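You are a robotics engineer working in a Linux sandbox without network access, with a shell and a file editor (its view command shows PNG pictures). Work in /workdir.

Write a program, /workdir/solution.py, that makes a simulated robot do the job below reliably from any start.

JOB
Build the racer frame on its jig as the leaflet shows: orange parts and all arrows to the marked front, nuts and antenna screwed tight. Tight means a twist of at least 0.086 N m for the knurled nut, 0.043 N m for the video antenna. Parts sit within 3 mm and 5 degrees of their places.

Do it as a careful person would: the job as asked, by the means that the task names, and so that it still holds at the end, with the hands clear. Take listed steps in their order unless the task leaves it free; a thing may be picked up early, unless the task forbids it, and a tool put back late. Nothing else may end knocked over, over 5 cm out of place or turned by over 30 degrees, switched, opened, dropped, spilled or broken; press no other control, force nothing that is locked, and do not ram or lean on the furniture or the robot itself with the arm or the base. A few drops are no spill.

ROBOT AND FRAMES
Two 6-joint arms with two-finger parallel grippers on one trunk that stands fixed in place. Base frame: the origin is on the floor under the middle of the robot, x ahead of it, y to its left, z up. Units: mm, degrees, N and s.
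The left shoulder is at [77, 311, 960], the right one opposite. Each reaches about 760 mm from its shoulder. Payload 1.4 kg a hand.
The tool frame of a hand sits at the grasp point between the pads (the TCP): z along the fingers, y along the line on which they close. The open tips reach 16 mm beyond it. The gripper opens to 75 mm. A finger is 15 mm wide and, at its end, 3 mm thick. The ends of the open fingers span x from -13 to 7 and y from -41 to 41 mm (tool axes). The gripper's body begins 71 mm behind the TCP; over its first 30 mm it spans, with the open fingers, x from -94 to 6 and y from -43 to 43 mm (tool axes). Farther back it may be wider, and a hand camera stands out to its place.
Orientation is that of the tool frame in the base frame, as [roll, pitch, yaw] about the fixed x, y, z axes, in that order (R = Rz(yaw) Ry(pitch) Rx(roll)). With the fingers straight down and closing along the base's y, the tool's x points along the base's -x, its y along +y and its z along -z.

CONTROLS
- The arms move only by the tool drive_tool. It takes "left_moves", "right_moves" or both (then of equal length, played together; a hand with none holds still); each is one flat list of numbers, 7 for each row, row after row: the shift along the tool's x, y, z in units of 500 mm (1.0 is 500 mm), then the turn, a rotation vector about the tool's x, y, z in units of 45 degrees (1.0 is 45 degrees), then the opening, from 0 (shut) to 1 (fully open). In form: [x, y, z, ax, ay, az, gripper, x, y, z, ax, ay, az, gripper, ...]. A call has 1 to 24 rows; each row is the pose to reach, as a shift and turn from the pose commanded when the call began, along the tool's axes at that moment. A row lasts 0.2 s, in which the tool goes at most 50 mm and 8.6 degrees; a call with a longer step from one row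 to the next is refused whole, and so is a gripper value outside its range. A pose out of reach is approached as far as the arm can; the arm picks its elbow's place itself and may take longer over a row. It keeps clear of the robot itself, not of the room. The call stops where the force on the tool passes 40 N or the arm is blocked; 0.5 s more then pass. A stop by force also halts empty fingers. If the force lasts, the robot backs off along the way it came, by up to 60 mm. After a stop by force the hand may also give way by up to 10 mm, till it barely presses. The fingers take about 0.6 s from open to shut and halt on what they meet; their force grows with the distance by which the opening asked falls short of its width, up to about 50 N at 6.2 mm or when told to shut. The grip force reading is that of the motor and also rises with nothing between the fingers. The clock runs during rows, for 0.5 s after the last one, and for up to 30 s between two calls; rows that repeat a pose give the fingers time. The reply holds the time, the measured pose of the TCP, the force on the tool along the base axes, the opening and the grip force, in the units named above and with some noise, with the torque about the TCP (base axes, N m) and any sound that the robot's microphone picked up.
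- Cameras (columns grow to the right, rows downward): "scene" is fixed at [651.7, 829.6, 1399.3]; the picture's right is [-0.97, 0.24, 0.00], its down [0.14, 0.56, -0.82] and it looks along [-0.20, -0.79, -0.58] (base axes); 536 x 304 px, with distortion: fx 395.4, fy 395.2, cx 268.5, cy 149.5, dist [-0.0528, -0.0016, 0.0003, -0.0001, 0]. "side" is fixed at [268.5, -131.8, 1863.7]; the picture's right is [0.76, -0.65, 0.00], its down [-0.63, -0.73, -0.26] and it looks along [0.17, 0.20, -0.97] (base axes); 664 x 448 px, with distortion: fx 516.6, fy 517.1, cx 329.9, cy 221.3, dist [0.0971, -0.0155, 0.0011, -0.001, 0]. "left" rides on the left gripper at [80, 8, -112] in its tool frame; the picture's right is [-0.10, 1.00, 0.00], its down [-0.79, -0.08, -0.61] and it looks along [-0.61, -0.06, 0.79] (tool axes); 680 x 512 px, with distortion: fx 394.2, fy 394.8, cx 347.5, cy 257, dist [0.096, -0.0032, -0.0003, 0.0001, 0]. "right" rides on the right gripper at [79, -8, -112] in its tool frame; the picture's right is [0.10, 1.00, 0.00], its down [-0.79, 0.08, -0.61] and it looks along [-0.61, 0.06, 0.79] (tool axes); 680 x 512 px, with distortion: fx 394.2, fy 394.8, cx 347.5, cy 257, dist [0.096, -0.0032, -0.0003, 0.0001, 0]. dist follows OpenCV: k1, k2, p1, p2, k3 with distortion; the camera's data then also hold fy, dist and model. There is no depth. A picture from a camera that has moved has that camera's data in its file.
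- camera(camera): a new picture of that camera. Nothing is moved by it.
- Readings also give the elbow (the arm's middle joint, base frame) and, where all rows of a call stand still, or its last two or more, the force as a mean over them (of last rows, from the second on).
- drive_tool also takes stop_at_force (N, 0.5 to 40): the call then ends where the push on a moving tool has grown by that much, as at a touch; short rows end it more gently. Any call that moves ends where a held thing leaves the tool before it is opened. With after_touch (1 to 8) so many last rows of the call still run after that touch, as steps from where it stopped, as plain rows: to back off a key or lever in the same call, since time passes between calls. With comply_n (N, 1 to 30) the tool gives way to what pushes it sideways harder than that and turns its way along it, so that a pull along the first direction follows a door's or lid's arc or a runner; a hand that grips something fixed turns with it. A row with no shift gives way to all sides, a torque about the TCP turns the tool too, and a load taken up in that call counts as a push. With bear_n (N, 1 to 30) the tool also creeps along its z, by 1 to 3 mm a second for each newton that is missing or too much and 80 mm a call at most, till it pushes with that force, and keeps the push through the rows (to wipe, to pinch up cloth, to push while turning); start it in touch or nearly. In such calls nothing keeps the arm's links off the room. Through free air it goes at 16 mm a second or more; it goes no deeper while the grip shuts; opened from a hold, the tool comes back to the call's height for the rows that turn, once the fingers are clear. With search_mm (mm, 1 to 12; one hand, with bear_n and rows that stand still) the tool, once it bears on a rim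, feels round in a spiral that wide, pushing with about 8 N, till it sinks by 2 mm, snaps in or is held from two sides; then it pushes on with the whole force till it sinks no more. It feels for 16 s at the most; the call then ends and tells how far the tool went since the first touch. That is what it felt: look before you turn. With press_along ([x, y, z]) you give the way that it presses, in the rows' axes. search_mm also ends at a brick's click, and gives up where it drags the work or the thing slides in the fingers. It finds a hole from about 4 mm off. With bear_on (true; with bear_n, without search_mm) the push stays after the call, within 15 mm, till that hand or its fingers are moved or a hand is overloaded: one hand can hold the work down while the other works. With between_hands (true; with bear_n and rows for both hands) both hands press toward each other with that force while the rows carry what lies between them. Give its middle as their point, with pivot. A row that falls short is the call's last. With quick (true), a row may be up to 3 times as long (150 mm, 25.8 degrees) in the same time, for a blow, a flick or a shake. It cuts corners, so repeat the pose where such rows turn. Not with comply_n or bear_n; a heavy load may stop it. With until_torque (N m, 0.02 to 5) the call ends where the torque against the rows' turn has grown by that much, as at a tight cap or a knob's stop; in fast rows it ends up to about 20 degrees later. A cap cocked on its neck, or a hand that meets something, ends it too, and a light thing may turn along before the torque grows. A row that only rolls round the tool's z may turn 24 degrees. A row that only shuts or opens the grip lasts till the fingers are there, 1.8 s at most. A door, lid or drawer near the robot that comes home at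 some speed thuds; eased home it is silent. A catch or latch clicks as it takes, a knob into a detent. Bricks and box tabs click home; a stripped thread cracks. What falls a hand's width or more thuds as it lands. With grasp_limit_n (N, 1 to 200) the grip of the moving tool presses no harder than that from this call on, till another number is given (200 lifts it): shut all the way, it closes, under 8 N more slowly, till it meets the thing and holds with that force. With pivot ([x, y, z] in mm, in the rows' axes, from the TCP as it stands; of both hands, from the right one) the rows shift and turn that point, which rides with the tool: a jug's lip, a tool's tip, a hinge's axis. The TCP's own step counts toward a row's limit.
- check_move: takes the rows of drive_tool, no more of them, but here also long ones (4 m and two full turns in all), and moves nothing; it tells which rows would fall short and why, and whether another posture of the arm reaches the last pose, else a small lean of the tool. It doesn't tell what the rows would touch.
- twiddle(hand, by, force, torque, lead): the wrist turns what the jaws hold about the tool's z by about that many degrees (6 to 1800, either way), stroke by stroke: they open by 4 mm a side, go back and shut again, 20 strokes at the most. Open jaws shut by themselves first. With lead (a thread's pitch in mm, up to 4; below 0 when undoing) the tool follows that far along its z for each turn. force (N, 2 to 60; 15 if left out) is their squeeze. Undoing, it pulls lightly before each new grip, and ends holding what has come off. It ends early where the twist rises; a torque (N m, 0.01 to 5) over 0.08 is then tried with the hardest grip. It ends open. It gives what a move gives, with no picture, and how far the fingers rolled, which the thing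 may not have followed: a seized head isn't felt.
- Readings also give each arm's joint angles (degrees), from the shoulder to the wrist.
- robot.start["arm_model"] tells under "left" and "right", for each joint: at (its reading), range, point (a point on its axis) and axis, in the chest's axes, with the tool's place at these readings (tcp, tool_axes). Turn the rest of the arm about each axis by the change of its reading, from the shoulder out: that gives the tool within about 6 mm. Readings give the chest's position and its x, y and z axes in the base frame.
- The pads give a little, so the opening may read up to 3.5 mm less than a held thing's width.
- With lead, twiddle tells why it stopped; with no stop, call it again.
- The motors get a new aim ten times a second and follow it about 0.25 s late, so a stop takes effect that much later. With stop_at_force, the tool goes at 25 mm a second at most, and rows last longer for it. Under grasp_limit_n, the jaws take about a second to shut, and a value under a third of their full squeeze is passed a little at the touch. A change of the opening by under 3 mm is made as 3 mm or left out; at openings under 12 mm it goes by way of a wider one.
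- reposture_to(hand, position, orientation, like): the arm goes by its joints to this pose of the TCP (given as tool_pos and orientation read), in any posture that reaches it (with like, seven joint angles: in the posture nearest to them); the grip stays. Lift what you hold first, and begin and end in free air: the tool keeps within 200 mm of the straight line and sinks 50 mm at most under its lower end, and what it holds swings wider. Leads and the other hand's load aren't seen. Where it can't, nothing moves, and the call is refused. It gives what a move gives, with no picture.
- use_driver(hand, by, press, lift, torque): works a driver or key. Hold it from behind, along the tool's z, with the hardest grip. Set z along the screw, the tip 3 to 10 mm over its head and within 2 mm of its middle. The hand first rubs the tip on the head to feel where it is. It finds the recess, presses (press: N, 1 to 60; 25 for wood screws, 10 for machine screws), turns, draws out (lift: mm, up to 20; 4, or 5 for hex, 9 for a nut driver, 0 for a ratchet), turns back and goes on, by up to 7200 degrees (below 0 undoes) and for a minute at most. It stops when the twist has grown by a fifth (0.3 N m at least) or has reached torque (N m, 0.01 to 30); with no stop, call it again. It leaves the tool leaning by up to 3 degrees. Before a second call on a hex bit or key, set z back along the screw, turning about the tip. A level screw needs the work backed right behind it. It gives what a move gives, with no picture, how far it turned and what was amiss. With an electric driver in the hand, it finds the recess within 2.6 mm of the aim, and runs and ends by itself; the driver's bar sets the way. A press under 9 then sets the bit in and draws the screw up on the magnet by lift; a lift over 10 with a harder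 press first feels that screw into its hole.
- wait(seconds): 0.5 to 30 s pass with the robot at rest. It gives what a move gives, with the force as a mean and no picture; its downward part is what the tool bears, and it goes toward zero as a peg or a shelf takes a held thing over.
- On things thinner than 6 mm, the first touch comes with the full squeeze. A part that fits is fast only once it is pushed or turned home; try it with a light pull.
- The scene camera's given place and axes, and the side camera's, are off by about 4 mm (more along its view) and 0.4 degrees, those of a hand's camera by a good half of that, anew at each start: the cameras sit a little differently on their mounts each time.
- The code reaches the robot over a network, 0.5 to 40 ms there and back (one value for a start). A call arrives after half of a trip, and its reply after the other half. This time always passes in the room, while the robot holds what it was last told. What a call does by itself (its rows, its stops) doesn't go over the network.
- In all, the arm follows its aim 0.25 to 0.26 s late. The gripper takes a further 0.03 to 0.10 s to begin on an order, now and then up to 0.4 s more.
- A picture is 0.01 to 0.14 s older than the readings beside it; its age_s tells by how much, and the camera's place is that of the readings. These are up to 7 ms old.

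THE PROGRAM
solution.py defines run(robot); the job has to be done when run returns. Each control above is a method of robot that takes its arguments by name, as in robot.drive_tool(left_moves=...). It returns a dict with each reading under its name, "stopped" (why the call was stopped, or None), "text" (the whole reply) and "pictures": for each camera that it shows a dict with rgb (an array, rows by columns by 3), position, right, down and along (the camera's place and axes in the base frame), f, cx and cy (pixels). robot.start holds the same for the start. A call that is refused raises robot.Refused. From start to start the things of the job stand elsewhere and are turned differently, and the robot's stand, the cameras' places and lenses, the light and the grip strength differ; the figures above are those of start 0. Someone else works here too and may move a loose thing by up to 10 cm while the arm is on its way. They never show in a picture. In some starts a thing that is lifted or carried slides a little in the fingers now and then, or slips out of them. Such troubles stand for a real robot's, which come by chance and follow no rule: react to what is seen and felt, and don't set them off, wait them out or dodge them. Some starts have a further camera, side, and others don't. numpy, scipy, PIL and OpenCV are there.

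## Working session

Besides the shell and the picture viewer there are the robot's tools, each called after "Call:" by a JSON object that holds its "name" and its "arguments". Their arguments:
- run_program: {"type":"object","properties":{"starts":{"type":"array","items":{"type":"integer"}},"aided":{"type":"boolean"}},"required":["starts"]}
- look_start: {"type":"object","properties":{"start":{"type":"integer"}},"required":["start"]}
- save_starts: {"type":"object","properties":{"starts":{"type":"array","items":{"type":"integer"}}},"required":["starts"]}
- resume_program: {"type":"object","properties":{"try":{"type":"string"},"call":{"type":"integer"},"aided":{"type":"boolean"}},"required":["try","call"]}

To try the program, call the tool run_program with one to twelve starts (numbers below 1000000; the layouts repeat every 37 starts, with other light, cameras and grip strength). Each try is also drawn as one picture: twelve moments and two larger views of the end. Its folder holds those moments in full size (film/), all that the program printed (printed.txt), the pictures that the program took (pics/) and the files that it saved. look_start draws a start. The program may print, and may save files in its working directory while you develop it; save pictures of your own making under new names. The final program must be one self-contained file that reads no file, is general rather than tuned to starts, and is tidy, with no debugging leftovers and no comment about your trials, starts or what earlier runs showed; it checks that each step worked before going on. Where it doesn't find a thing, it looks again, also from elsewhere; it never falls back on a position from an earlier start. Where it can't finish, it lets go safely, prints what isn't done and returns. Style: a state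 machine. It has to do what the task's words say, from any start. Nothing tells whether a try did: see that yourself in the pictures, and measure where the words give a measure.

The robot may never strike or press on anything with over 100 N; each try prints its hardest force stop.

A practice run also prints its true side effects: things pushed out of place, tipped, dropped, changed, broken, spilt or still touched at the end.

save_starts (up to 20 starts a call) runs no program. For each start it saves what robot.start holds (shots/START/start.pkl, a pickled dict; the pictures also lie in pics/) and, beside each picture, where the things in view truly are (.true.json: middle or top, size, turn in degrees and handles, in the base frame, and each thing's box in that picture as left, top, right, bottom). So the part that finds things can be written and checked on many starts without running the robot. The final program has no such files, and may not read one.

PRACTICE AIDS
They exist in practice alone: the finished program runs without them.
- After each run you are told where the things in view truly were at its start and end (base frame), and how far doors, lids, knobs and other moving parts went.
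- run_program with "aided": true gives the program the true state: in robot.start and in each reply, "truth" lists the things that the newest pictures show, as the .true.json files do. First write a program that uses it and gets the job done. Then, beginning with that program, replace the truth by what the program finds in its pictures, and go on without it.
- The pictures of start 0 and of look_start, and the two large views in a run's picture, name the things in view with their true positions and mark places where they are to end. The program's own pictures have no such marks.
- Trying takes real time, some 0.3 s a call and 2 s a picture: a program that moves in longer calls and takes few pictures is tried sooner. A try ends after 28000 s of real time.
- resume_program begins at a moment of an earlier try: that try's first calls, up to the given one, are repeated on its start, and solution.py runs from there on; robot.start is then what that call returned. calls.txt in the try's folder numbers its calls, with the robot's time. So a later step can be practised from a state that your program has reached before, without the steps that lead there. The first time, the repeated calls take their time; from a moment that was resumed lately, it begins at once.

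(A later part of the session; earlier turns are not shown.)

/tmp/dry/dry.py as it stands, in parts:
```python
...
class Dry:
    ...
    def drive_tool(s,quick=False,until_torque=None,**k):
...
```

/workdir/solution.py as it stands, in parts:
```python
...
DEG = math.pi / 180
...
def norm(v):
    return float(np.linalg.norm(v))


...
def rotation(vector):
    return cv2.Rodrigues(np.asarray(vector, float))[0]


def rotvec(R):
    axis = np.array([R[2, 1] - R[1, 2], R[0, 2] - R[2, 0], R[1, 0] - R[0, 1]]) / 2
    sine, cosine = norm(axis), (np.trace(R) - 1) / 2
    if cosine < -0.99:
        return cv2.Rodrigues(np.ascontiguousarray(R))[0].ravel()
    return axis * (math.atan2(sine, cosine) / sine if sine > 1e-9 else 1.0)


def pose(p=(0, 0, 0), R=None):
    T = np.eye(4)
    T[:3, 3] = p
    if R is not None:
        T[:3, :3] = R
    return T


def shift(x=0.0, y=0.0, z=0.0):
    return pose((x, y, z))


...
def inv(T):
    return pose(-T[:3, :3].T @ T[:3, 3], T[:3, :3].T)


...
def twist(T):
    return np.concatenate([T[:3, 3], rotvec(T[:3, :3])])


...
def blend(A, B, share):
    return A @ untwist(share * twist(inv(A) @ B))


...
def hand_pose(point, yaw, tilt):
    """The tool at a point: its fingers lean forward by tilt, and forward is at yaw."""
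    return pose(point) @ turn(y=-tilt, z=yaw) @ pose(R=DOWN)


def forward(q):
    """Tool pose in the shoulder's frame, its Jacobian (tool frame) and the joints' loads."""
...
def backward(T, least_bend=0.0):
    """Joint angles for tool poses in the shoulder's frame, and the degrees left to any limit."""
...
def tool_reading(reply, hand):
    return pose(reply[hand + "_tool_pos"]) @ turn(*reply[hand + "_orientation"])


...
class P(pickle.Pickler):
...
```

View /workdir/view/m.png

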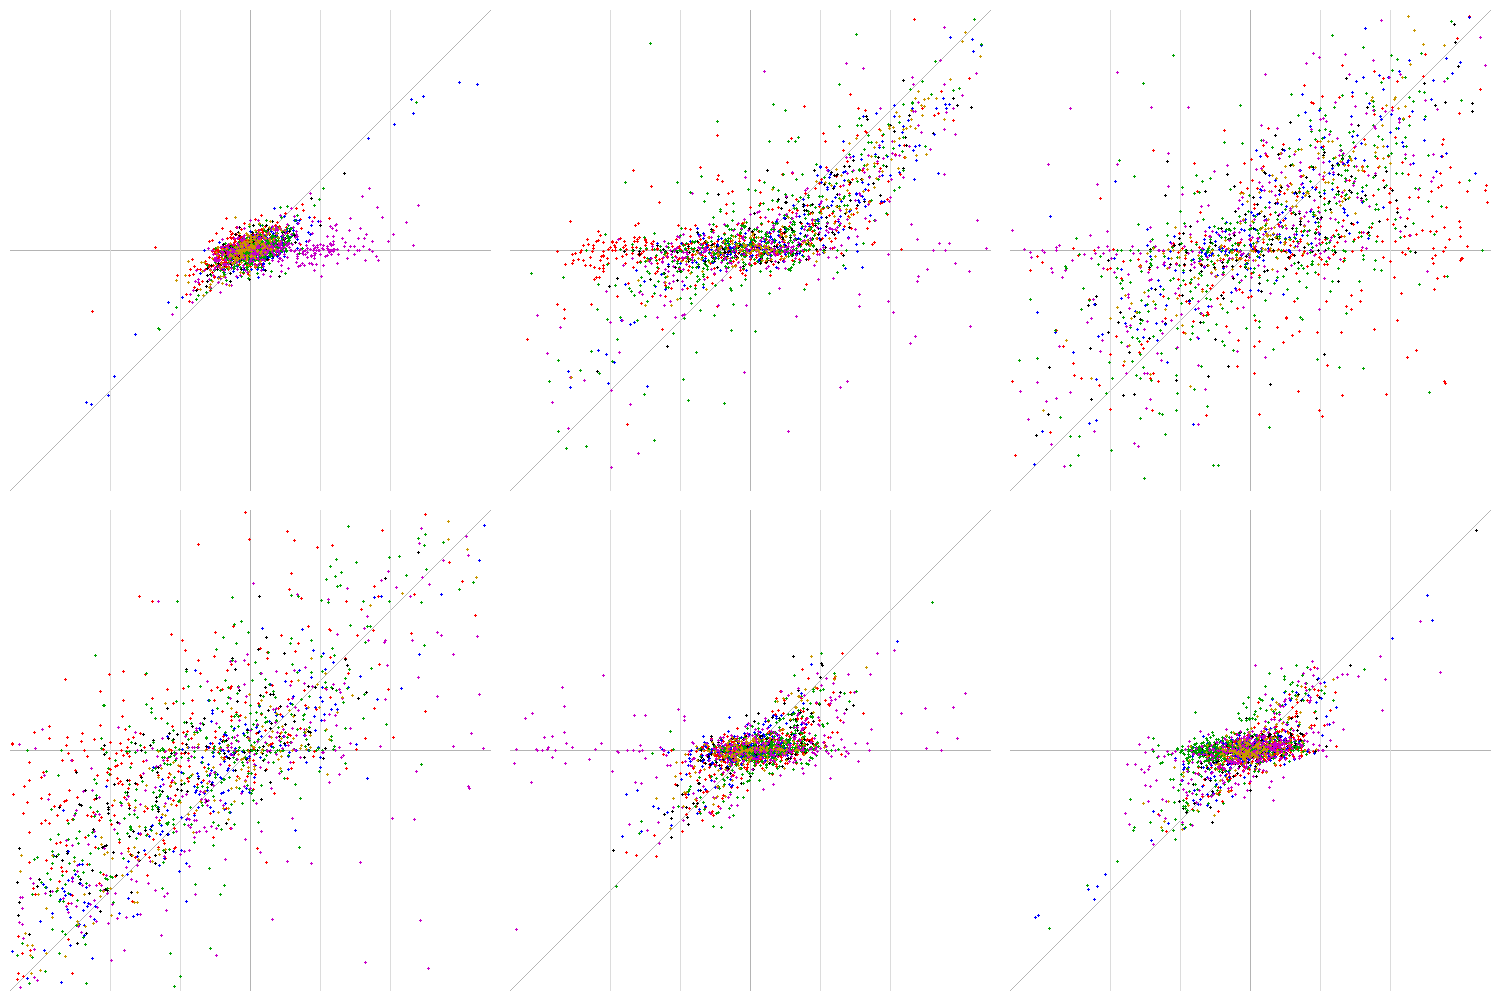

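```bash
cd /workdir && cat dev/build.py && cat > dev/x_glide.py <<'EOF'
def run(robot):
    import pickle,os
    st=robot.start;s=int(os.getcwd().split('start')[1]);rng=np.random.default_rng(s);H=('left','right')
    C=pose(st['chest position'],np.array(st['chest axes']).T);S={h:C@shift(60,300 if h=='left' else -300,0) for h in H}
    aim={h:inv(S[h])@tool_reading(st,h) for h in H};read=dict(aim);LOG=[]
    def drive(ways):
        k={}
        for h in H:
            rows=[]
            for T in ways[h]:
                d=twist(inv(aim[h])@T);rows+=list(d[:3]/500)+list(d[3:]/DEG/45)+[0.3]
            k[h+'_moves']=[float(v) for v in rows]
        r=robot.drive_tool(**k)
        for h in H: aim[h]=ways[h][-1];read[h]=inv(S[h])@tool_reading(r,h)
    def ramp(goal,n,hold=0): drive({h:[blend(aim[h],goal[h],(i+1)/n) for i in range(n)]+[goal[h]]*hold for h in H})
    def lag(h): return np.r_[aim[h][:3,3]-read[h][:3,3],rotvec(aim[h][:3,:3]@read[h][:3,:3].T)]
    def plus(T,t): return pose(T[:3,3]+t[:3],rotation(t[3:])@T[:3,:3])
    for dist,tilt in ((420,10),(500,22),(570,33),(630,42)):
        T0={h:hand_pose((dist,0,-110),rng.uniform(-40,40),tilt) for h in H}
        ramp(T0,20);trim={h:np.zeros(6) for h in H}
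        for rep in range(2):
          for mode in 'ABCDEF':
            ramp({h:pose(np.r_[rng.uniform(-3,3,2),13])@plus(T0[h],trim[h]) for h in H},2,1);rec={h:[] for h in H};tgt=dict(T0)
            def log():
                for h in H: rec[h].append(np.r_[read[h][:3,3]-tgt[h][:3,3],rotvec(read[h][:3,:3]@tgt[h][:3,:3].T)/DEG,(backward(read[h])[0]-backward(aim[h])[0])/DEG])
            def retrim(g):
                for h in H: trim[h]=trim[h]+g*(lag(h)-trim[h])
            at=lambda z:{h:shift(z=z)@plus(tgt[h],trim[h]) for h in H}
            if mode in 'AE':
                for i in range(4):
                    good={h:i and norm(rec[h][-1][:2])<.6 and abs(rec[h][-1][2]-3.5)<1.5 for h in H}
                    for h in H:
                        if i and not good[h]: trim[h]=trim[h]+np.array([.7,.7,.5,.6,.6,.6])*(lag(h)-trim[h])
                    ramp(at(3.5),1 if i else 2,1);log()
                if mode=='A': retrim(np.array([.6,.6,1,.3,.3,.3]));ramp(at(-3),1)
                else:
                    goal={}
                    for h in H:
                        q=backward(aim[h])[0];J=forward(q)[1];P=aim[h][:3,:3]@J[:3];d=np.linalg.solve(P[[0,2]][:,[1,3]],[-rec[h][-1][0],-3-rec[h][-1][2]])
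                        q[1]+=d[0]+.2*DEG;q[3]+=d[1];goal[h]=forward(q)[0]
                    ramp(goal,1)
                log()
            else:
                zs,n,g={'B':((8,4.5,2,-3),3,1),'C':((9,6,3.5,1.5,-2.5),2,.7),'D':((8,4.5,2,-3),1,.7),'F':((8,4.5,2,-3),5,.8)}[mode]
                for i,z in enumerate(zs):
                    if i: retrim(np.array([g,g,g,.5*g,.5*g,.5*g]))
                    if i==1: tgt={h:pose(np.r_[rng.normal(0,.5,2),0])@tgt[h] for h in H}
                    ramp(at(z),n);log()
            for h in H: LOG.append((mode,dist,h,np.array(rec[h])))
            pickle.dump(LOG,open('glide.pkl','wb'))
EOF
cat src/10* src/20* src/30* src/40* dev/x_glide.py > solution.py
```

```text
import glob,sys
src=''.join(open(f).read() for f in sorted(glob.glob('/workdir/src/*.py')))
hooks=open('/workdir/dev/note.py').read()
open('/workdir/dev/sol.py','w').write(src+hooks)
if sys.argv[1:]==['final']:
    open('/workdir/solution.py','w').write(''.join(l for l in src.splitlines(True) if not l.rstrip().endswith('#D')))
elif len(sys.argv)>1:
    open('/workdir/solution.py','w').write(src+hooks+''.join('\n\n'+open(f'/workdir/dev/{n}.py').read() for n in sys.argv[1:]))
```

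Call:
{"name": "run_program", "arguments": {"starts": [0,7,11,20,9,10]}}

```text
start 0: the program ran to its end; ended at 293 s after 268 calls; force stops 0; side effects: none; picture: runs/025_start0/film.png
truly, at the start (base frame, mm): orange motor arm middle [462.0, 262.0, 769.0], turned -90.0 degrees; orange motor arm middle [590.0, 262.0, 769.0], turned -90.0 degrees; blue motor arm middle [526.0, 262.0, 769.0], turned -90.0 degrees; blue motor arm middle [654.0, 262.0, 769.0], turned -90.0 degrees; arm clamp middle [643.0, -138.0, 750.0], turned -90.0 degrees; speed controller middle [553.0, -138.0, 752.0], turned 0.0 degrees; flight controller middle [553.0, -214.0, 752.0], turned -90.0 degrees; camera cage middle [466.0, -124.0, 756.0], turned -54.0 degrees; tail mount middle [501.0, -339.0, 751.0], turned -81.0 degrees; top plate middle [643.0, -242.0, 751.0], turned -90.0 degrees; knurled nut middle [443.0, 106.0, 746.0], turned -90.0 degrees; knurled nut middle [443.0, 52.0, 746.0], turned -90.0 degrees; knurled nut middle [443.0, -2.0, 746.0], turned -90.0 degrees; knurled nut middle [443.0, -56.0, 746.0], turned -90.0 degrees; video antenna middle [553.0, -275.0, 768.0], turned -90.0 degrees
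truly, at the end (base frame, mm): orange motor arm middle [462.0, 262.0, 769.0], turned -90.0 degrees; orange motor arm middle [590.0, 262.0, 769.0], turned -90.0 degrees; blue motor arm middle [526.0, 262.0, 769.0], turned -90.0 degrees; blue motor arm middle [654.0, 262.0, 769.0], turned -90.0 degrees; arm clamp middle [643.0, -138.0, 750.0], turned -90.0 degrees; speed controller middle [553.0, -138.0, 752.0], turned 0.0 degrees; flight controller middle [553.0, -214.0, 752.0], turned -90.0 degrees; camera cage middle [466.0, -124.0, 756.0], turned -54.0 degrees; tail mount middle [501.0, -339.0, 751.0], turned -81.0 degrees; top plate middle [643.0, -242.0, 751.0], turned -90.0 degrees; knurled nut middle [443.0, 106.0, 746.0], turned -90.0 degrees; knurled nut middle [443.0, 52.0, 746.0], turned -90.0 degrees; knurled nut middle [443.0, -2.0, 746.0], turned -90.0 degrees; knurled nut middle [443.0, -56.0, 746.0], turned -90.0 degrees; video antenna middle [553.0, -275.0, 768.0], turned -90.0 degrees; scrap tray middle [788.0, 340.0, 742.0], turned -90.0 degrees

start 7: the program ran to its end; ended at 292 s after 268 calls; force stops 0; side effects: none; picture: runs/025_start7/film.png
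truly, at the start (base frame, mm): orange motor arm middle [462.0, 262.0, 769.0], turned -90.0 degrees; orange motor arm middle [590.0, 262.0, 769.0], turned -90.0 degrees; blue motor arm middle [526.0, 262.0, 769.0], turned -90.0 degrees; blue motor arm middle [654.0, 262.0, 769.0], turned -90.0 degrees; arm clamp middle [643.0, -138.0, 750.0], turned -90.0 degrees; speed controller middle [553.0, -138.0, 752.0], turned 0.0 degrees; flight controller middle [553.0, -214.0, 752.0], turned -90.0 degrees; camera cage middle [443.0, -137.0, 756.0], turned 75.0 degrees; tail mount middle [440.0, -313.0, 760.0], turned 72.0 degrees; top plate middle [643.0, -242.0, 751.0], turned -90.0 degrees; knurled nut middle [443.0, 106.0, 746.0], turned -90.0 degrees; knurled nut middle [454.0, 36.0, 746.0], turned -23.0 degrees; knurled nut middle [443.0, -2.0, 746.0], turned -90.0 degrees; knurled nut middle [443.0, -56.0, 746.0], turned -90.0 degrees; video antenna middle [553.0, -275.0, 768.0], turned -90.0 degrees; frame building board middle [558.0, 25.0, 745.0], turned -90.0 degrees
truly, at the end (base frame, mm): orange motor arm middle [462.0, 262.0, 769.0], turned -90.0 degrees; orange motor arm middle [590.0, 262.0, 769.0], turned -90.0 degrees; blue motor arm middle [526.0, 262.0, 769.0], turned -90.0 degrees; blue motor arm middle [654.0, 262.0, 769.0], turned -90.0 degrees; arm clamp middle [643.0, -138.0, 750.0], turned -90.0 degrees; speed controller middle [553.0, -138.0, 752.0], turned 0.0 degrees; flight controller middle [553.0, -214.0, 752.0], turned -90.0 degrees; camera cage middle [443.0, -137.0, 756.0], turned 75.0 degrees; tail mount middle [440.0, -313.0, 760.0], turned 72.0 degrees; top plate middle [643.0, -242.0, 751.0], turned -90.0 degrees; knurled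 nut middle [443.0, 106.0, 746.0], turned -90.0 degrees; knurled nut middle [454.0, 36.0, 746.0], turned -23.0 degrees; knurled nut middle [443.0, -2.0, 746.0], turned -90.0 degrees; knurled nut middle [443.0, -56.0, 746.0], turned -90.0 degrees; video antenna middle [553.0, -275.0, 768.0], turned -90.0 degrees; scrap tray middle [788.0, 340.0, 742.0], turned -90.0 degrees

start 11: the program crashed; ended at 247 s after 230 calls; force stops 0; side effects: none; picture: runs/025_start11/film.png
truly, at the start (base frame, mm): orange motor arm middle [462.0, 262.0, 769.0], turned -90.0 degrees; orange motor arm middle [590.0, 262.0, 769.0], turned -90.0 degrees; blue motor arm middle [526.0, 262.0, 769.0], turned -90.0 degrees; blue motor arm middle [654.0, 262.0, 769.0], turned -90.0 degrees; arm clamp middle [643.0, -138.0, 750.0], turned -90.0 degrees; speed controller middle [553.0, -138.0, 752.0], turned 0.0 degrees; flight controller middle [553.0, -214.0, 752.0], turned -90.0 degrees; camera cage middle [393.0, -133.0, 751.0], turned -164.0 degrees; tail mount middle [485.0, -319.0, 760.0], turned -36.0 degrees; top plate middle [643.0, -242.0, 751.0], turned -90.0 degrees; knurled nut middle [425.0, 102.0, 746.0], turned 13.0 degrees; knurled nut middle [438.0, 67.0, 746.0], turned -2.0 degrees; knurled nut middle [443.0, -2.0, 746.0], turned -90.0 degrees; knurled nut middle [430.0, -43.0, 746.0], turned -67.0 degrees; video antenna middle [553.0, -275.0, 768.0], turned -90.0 degrees
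truly, at the end (base frame, mm): orange motor arm middle [462.0, 262.0, 769.0], turned -90.0 degrees; orange motor arm middle [590.0, 262.0, 769.0], turned -90.0 degrees; blue motor arm middle [526.0, 262.0, 769.0], turned -90.0 degrees; blue motor arm middle [654.0, 262.0, 769.0], turned -90.0 degrees; arm clamp middle [643.0, -138.0, 750.0], turned -90.0 degrees; speed controller middle [553.0, -138.0, 752.0], turned 0.0 degrees; flight controller middle [553.0, -214.0, 752.0], turned -90.0 degrees; camera cage middle [393.0, -133.0, 751.0], turned -164.0 degrees; tail mount middle [485.0, -319.0, 760.0], turned -36.0 degrees; top plate middle [643.0, -242.0, 751.0], turned -90.0 degrees; knurled nut middle [425.0, 102.0, 746.0], turned 13.0 degrees; knurled nut middle [438.0, 67.0, 746.0], turned -2.0 degrees; knurled nut middle [443.0, -2.0, 746.0], turned -90.0 degrees; knurled nut middle [430.0, -43.0, 746.0], turned -67.0 degrees; video antenna middle [553.0, -275.0, 768.0], turned -90.0 degrees; scrap tray middle [788.0, 340.0, 742.0], turned -90.0 degrees
Traceback (most recent call last):
  File "solution.py", line 1231, in run
    ramp(goal,1)
    ~~~~^^^^^^^^
  File "solution.py", line 1205, in ramp
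    def ramp(goal,n,hold=0): drive({h:[blend(aim[h],goal[h],(i+1)/n) for i in range(n)]+[goal[h]]*hold for h in H})
                             ~~~~~^^^^^^^^^^^^^^^^^^^^^^^^^^^^^^^^^^^^^^^^^^^^^^^^^^^^^^^^^^^^^^^^^^^^^^^^^^^^^^^^^
  File "solution.py", line 1203, in drive
    r=robot.drive_tool(**k)
Refused: row 1 steps farther than a row can; nothing moved

start 20: the program crashed; ended at 250 s after 230 calls; force stops 0; side effects: none; picture: runs/025_start20/film.png
truly, at the start (base frame, mm): orange motor arm middle [462.0, 262.0, 769.0], turned -90.0 degrees; orange motor arm middle [590.0, 262.0, 769.0], turned -90.0 degrees; blue motor arm middle [526.0, 262.0, 769.0], turned -90.0 degrees; blue motor arm middle [654.0, 262.0, 769.0], turned -90.0 degrees; arm clamp middle [643.0, -138.0, 750.0], turned -90.0 degrees; speed controller middle [553.0, -138.0, 752.0], turned 0.0 degrees; flight controller middle [553.0, -214.0, 752.0], turned -90.0 degrees; camera cage middle [412.0, -136.0, 756.0], turned 48.0 degrees; tail mount middle [431.0, -250.0, 760.0], turned -51.0 degrees; top plate middle [643.0, -242.0, 751.0], turned -90.0 degrees; knurled nut middle [443.0, 106.0, 746.0], turned -90.0 degrees; knurled nut middle [459.0, 57.0, 746.0], turned 122.0 degrees; knurled nut middle [443.0, -2.0, 746.0], turned -90.0 degrees; knurled nut middle [453.0, -36.0, 746.0], turned 110.0 degrees; video antenna middle [537.0, -293.0, 749.0], turned -53.0 degrees
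truly, at the end (base frame, mm): orange motor arm middle [462.0, 262.0, 769.0], turned -90.0 degrees; orange motor arm middle [590.0, 262.0, 769.0], turned -90.0 degrees; blue motor arm middle [526.0, 262.0, 769.0], turned -90.0 degrees; blue motor arm middle [654.0, 262.0, 769.0], turned -90.0 degrees; arm clamp middle [643.0, -138.0, 750.0], turned -90.0 degrees; speed controller middle [553.0, -138.0, 752.0], turned 0.0 degrees; flight controller middle [553.0, -214.0, 752.0], turned -90.0 degrees; camera cage middle [412.0, -136.0, 756.0], turned 48.0 degrees; tail mount middle [431.0, -250.0, 760.0], turned -51.0 degrees; top plate middle [643.0, -242.0, 751.0], turned -90.0 degrees; knurled nut middle [443.0, 106.0, 746.0], turned -90.0 degrees; knurled nut middle [459.0, 57.0, 746.0], turned 122.0 degrees; knurled nut middle [443.0, -2.0, 746.0], turned -90.0 degrees; knurled nut middle [453.0, -36.0, 746.0], turned 110.0 degrees; video antenna middle [537.0, -293.0, 749.0], turned -53.0 degrees; scrap tray middle [788.0, 340.0, 742.0], turned -90.0 degrees
Traceback (most recent call last):
  File "solution.py", line 1231, in run
    ramp(goal,1)
    ~~~~^^^^^^^^
  File "solution.py", line 1205, in ramp
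    def ramp(goal,n,hold=0): drive({h:[blend(aim[h],goal[h],(i+1)/n) for i in range(n)]+[goal[h]]*hold for h in H})
                             ~~~~~^^^^^^^^^^^^^^^^^^^^^^^^^^^^^^^^^^^^^^^^^^^^^^^^^^^^^^^^^^^^^^^^^^^^^^^^^^^^^^^^^
  File "solution.py", line 1203, in drive
    r=robot.drive_tool(**k)
Refused: row 1 steps farther than a row can; nothing moved

start 9: the program ran to its end; ended at 292 s after 268 calls; force stops 0; side effects: none; picture: runs/025_start9/film.png
truly, at the start (base frame, mm): orange motor arm middle [462.0, 212.0, 769.0], turned -90.0 degrees; orange motor arm middle [590.0, 212.0, 769.0], turned -90.0 degrees; blue motor arm middle [526.0, 212.0, 769.0], turned -90.0 degrees; blue motor arm middle [654.0, 212.0, 769.0], turned -90.0 degrees; arm clamp middle [643.0, -188.0, 750.0], turned -90.0 degrees; speed controller middle [553.0, -188.0, 752.0], turned 0.0 degrees; flight controller middle [553.0, -264.0, 752.0], turned -90.0 degrees; camera cage middle [412.0, -212.0, 756.0], turned -151.0 degrees; tail mount middle [436.0, -341.0, 760.0], turned 139.0 degrees; top plate middle [643.0, -292.0, 751.0], turned -90.0 degrees; knurled nut middle [426.0, 52.0, 746.0], turned 95.0 degrees; knurled nut middle [443.0, 2.0, 746.0], turned -90.0 degrees; knurled nut middle [443.0, -52.0, 746.0], turned -90.0 degrees; knurled nut middle [443.0, -106.0, 746.0], turned -90.0 degrees; video antenna middle [553.0, -325.0, 768.0], turned -90.0 degrees; power plug middle [640.0, 516.0, 736.0], turned -90.0 degrees
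truly, at the end (base frame, mm): orange motor arm middle [462.0, 212.0, 769.0], turned -90.0 degrees; orange motor arm middle [590.0, 212.0, 769.0], turned -90.0 degrees; blue motor arm middle [526.0, 212.0, 769.0], turned -90.0 degrees; blue motor arm middle [654.0, 212.0, 769.0], turned -90.0 degrees; arm clamp middle [643.0, -188.0, 750.0], turned -90.0 degrees; speed controller middle [553.0, -188.0, 752.0], turned 0.0 degrees; flight controller middle [553.0, -264.0, 752.0], turned -90.0 degrees; camera cage middle [412.0, -212.0, 756.0], turned -151.0 degrees; tail mount middle [436.0, -341.0, 760.0], turned 139.0 degrees; top plate middle [643.0, -292.0, 751.0], turned -90.0 degrees; knurled nut middle [426.0, 52.0, 746.0], turned 95.0 degrees; knurled nut middle [443.0, 2.0, 746.0], turned -90.0 degrees; knurled nut middle [443.0, -52.0, 746.0], turned -90.0 degrees; knurled nut middle [443.0, -106.0, 746.0], turned -90.0 degrees; video antenna middle [553.0, -325.0, 768.0], turned -90.0 degrees; scrap tray middle [788.0, 290.0, 742.0], turned -90.0 degrees

start 10: the program ran to its end; ended at 294 s after 268 calls; force stops 0; side effects: none; picture: runs/025_start10/film.png
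truly, at the start (base frame, mm): orange motor arm middle [462.0, 112.0, 769.0], turned -90.0 degrees; orange motor arm middle [590.0, 112.0, 769.0], turned -90.0 degrees; blue motor arm middle [526.0, 112.0, 769.0], turned -90.0 degrees; blue motor arm middle [654.0, 112.0, 769.0], turned -90.0 degrees; arm clamp middle [643.0, -288.0, 750.0], turned -90.0 degrees; speed controller middle [553.0, -288.0, 752.0], turned 0.0 degrees; flight controller middle [553.0, -364.0, 752.0], turned -90.0 degrees; camera cage middle [420.0, -279.0, 756.0], turned 10.0 degrees; tail mount middle [457.0, -454.0, 760.0], turned 109.0 degrees; top plate middle [643.0, -392.0, 751.0], turned -90.0 degrees; knurled nut middle [443.0, -44.0, 746.0], turned -90.0 degrees; knurled nut middle [443.0, -98.0, 746.0], turned -90.0 degrees; knurled nut middle [450.0, -129.0, 746.0], turned -10.0 degrees; knurled nut middle [438.0, -196.0, 746.0], turned 29.0 degrees; video antenna middle [557.0, -410.0, 749.0], turned -139.0 degrees; frame building board middle [558.0, -125.0, 745.0], turned -90.0 degrees
truly, at the end (base frame, mm): orange motor arm middle [462.0, 112.0, 769.0], turned -90.0 degrees; orange motor arm middle [590.0, 112.0, 769.0], turned -90.0 degrees; blue motor arm middle [526.0, 112.0, 769.0], turned -90.0 degrees; blue motor arm middle [654.0, 112.0, 769.0], turned -90.0 degrees; arm clamp middle [643.0, -288.0, 750.0], turned -90.0 degrees; speed controller middle [553.0, -288.0, 752.0], turned 0.0 degrees; flight controller middle [553.0, -364.0, 752.0], turned -90.0 degrees; camera cage middle [420.0, -279.0, 756.0], turned 10.0 degrees; tail mount middle [457.0, -454.0, 760.0], turned 109.0 degrees; top plate middle [643.0, -392.0, 751.0], turned -90.0 degrees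; knurled nut middle [443.0, -44.0, 746.0], turned -90.0 degrees; knurled nut middle [443.0, -98.0, 746.0], turned -90.0 degrees; knurled nut middle [450.0, -129.0, 746.0], turned -10.0 degrees; knurled nut middle [438.0, -196.0, 746.0], turned 29.0 degrees; video antenna middle [557.0, -410.0, 749.0], turned -139.0 degrees; power plug middle [724.0, 416.0, 736.0], turned -90.0 degrees
```

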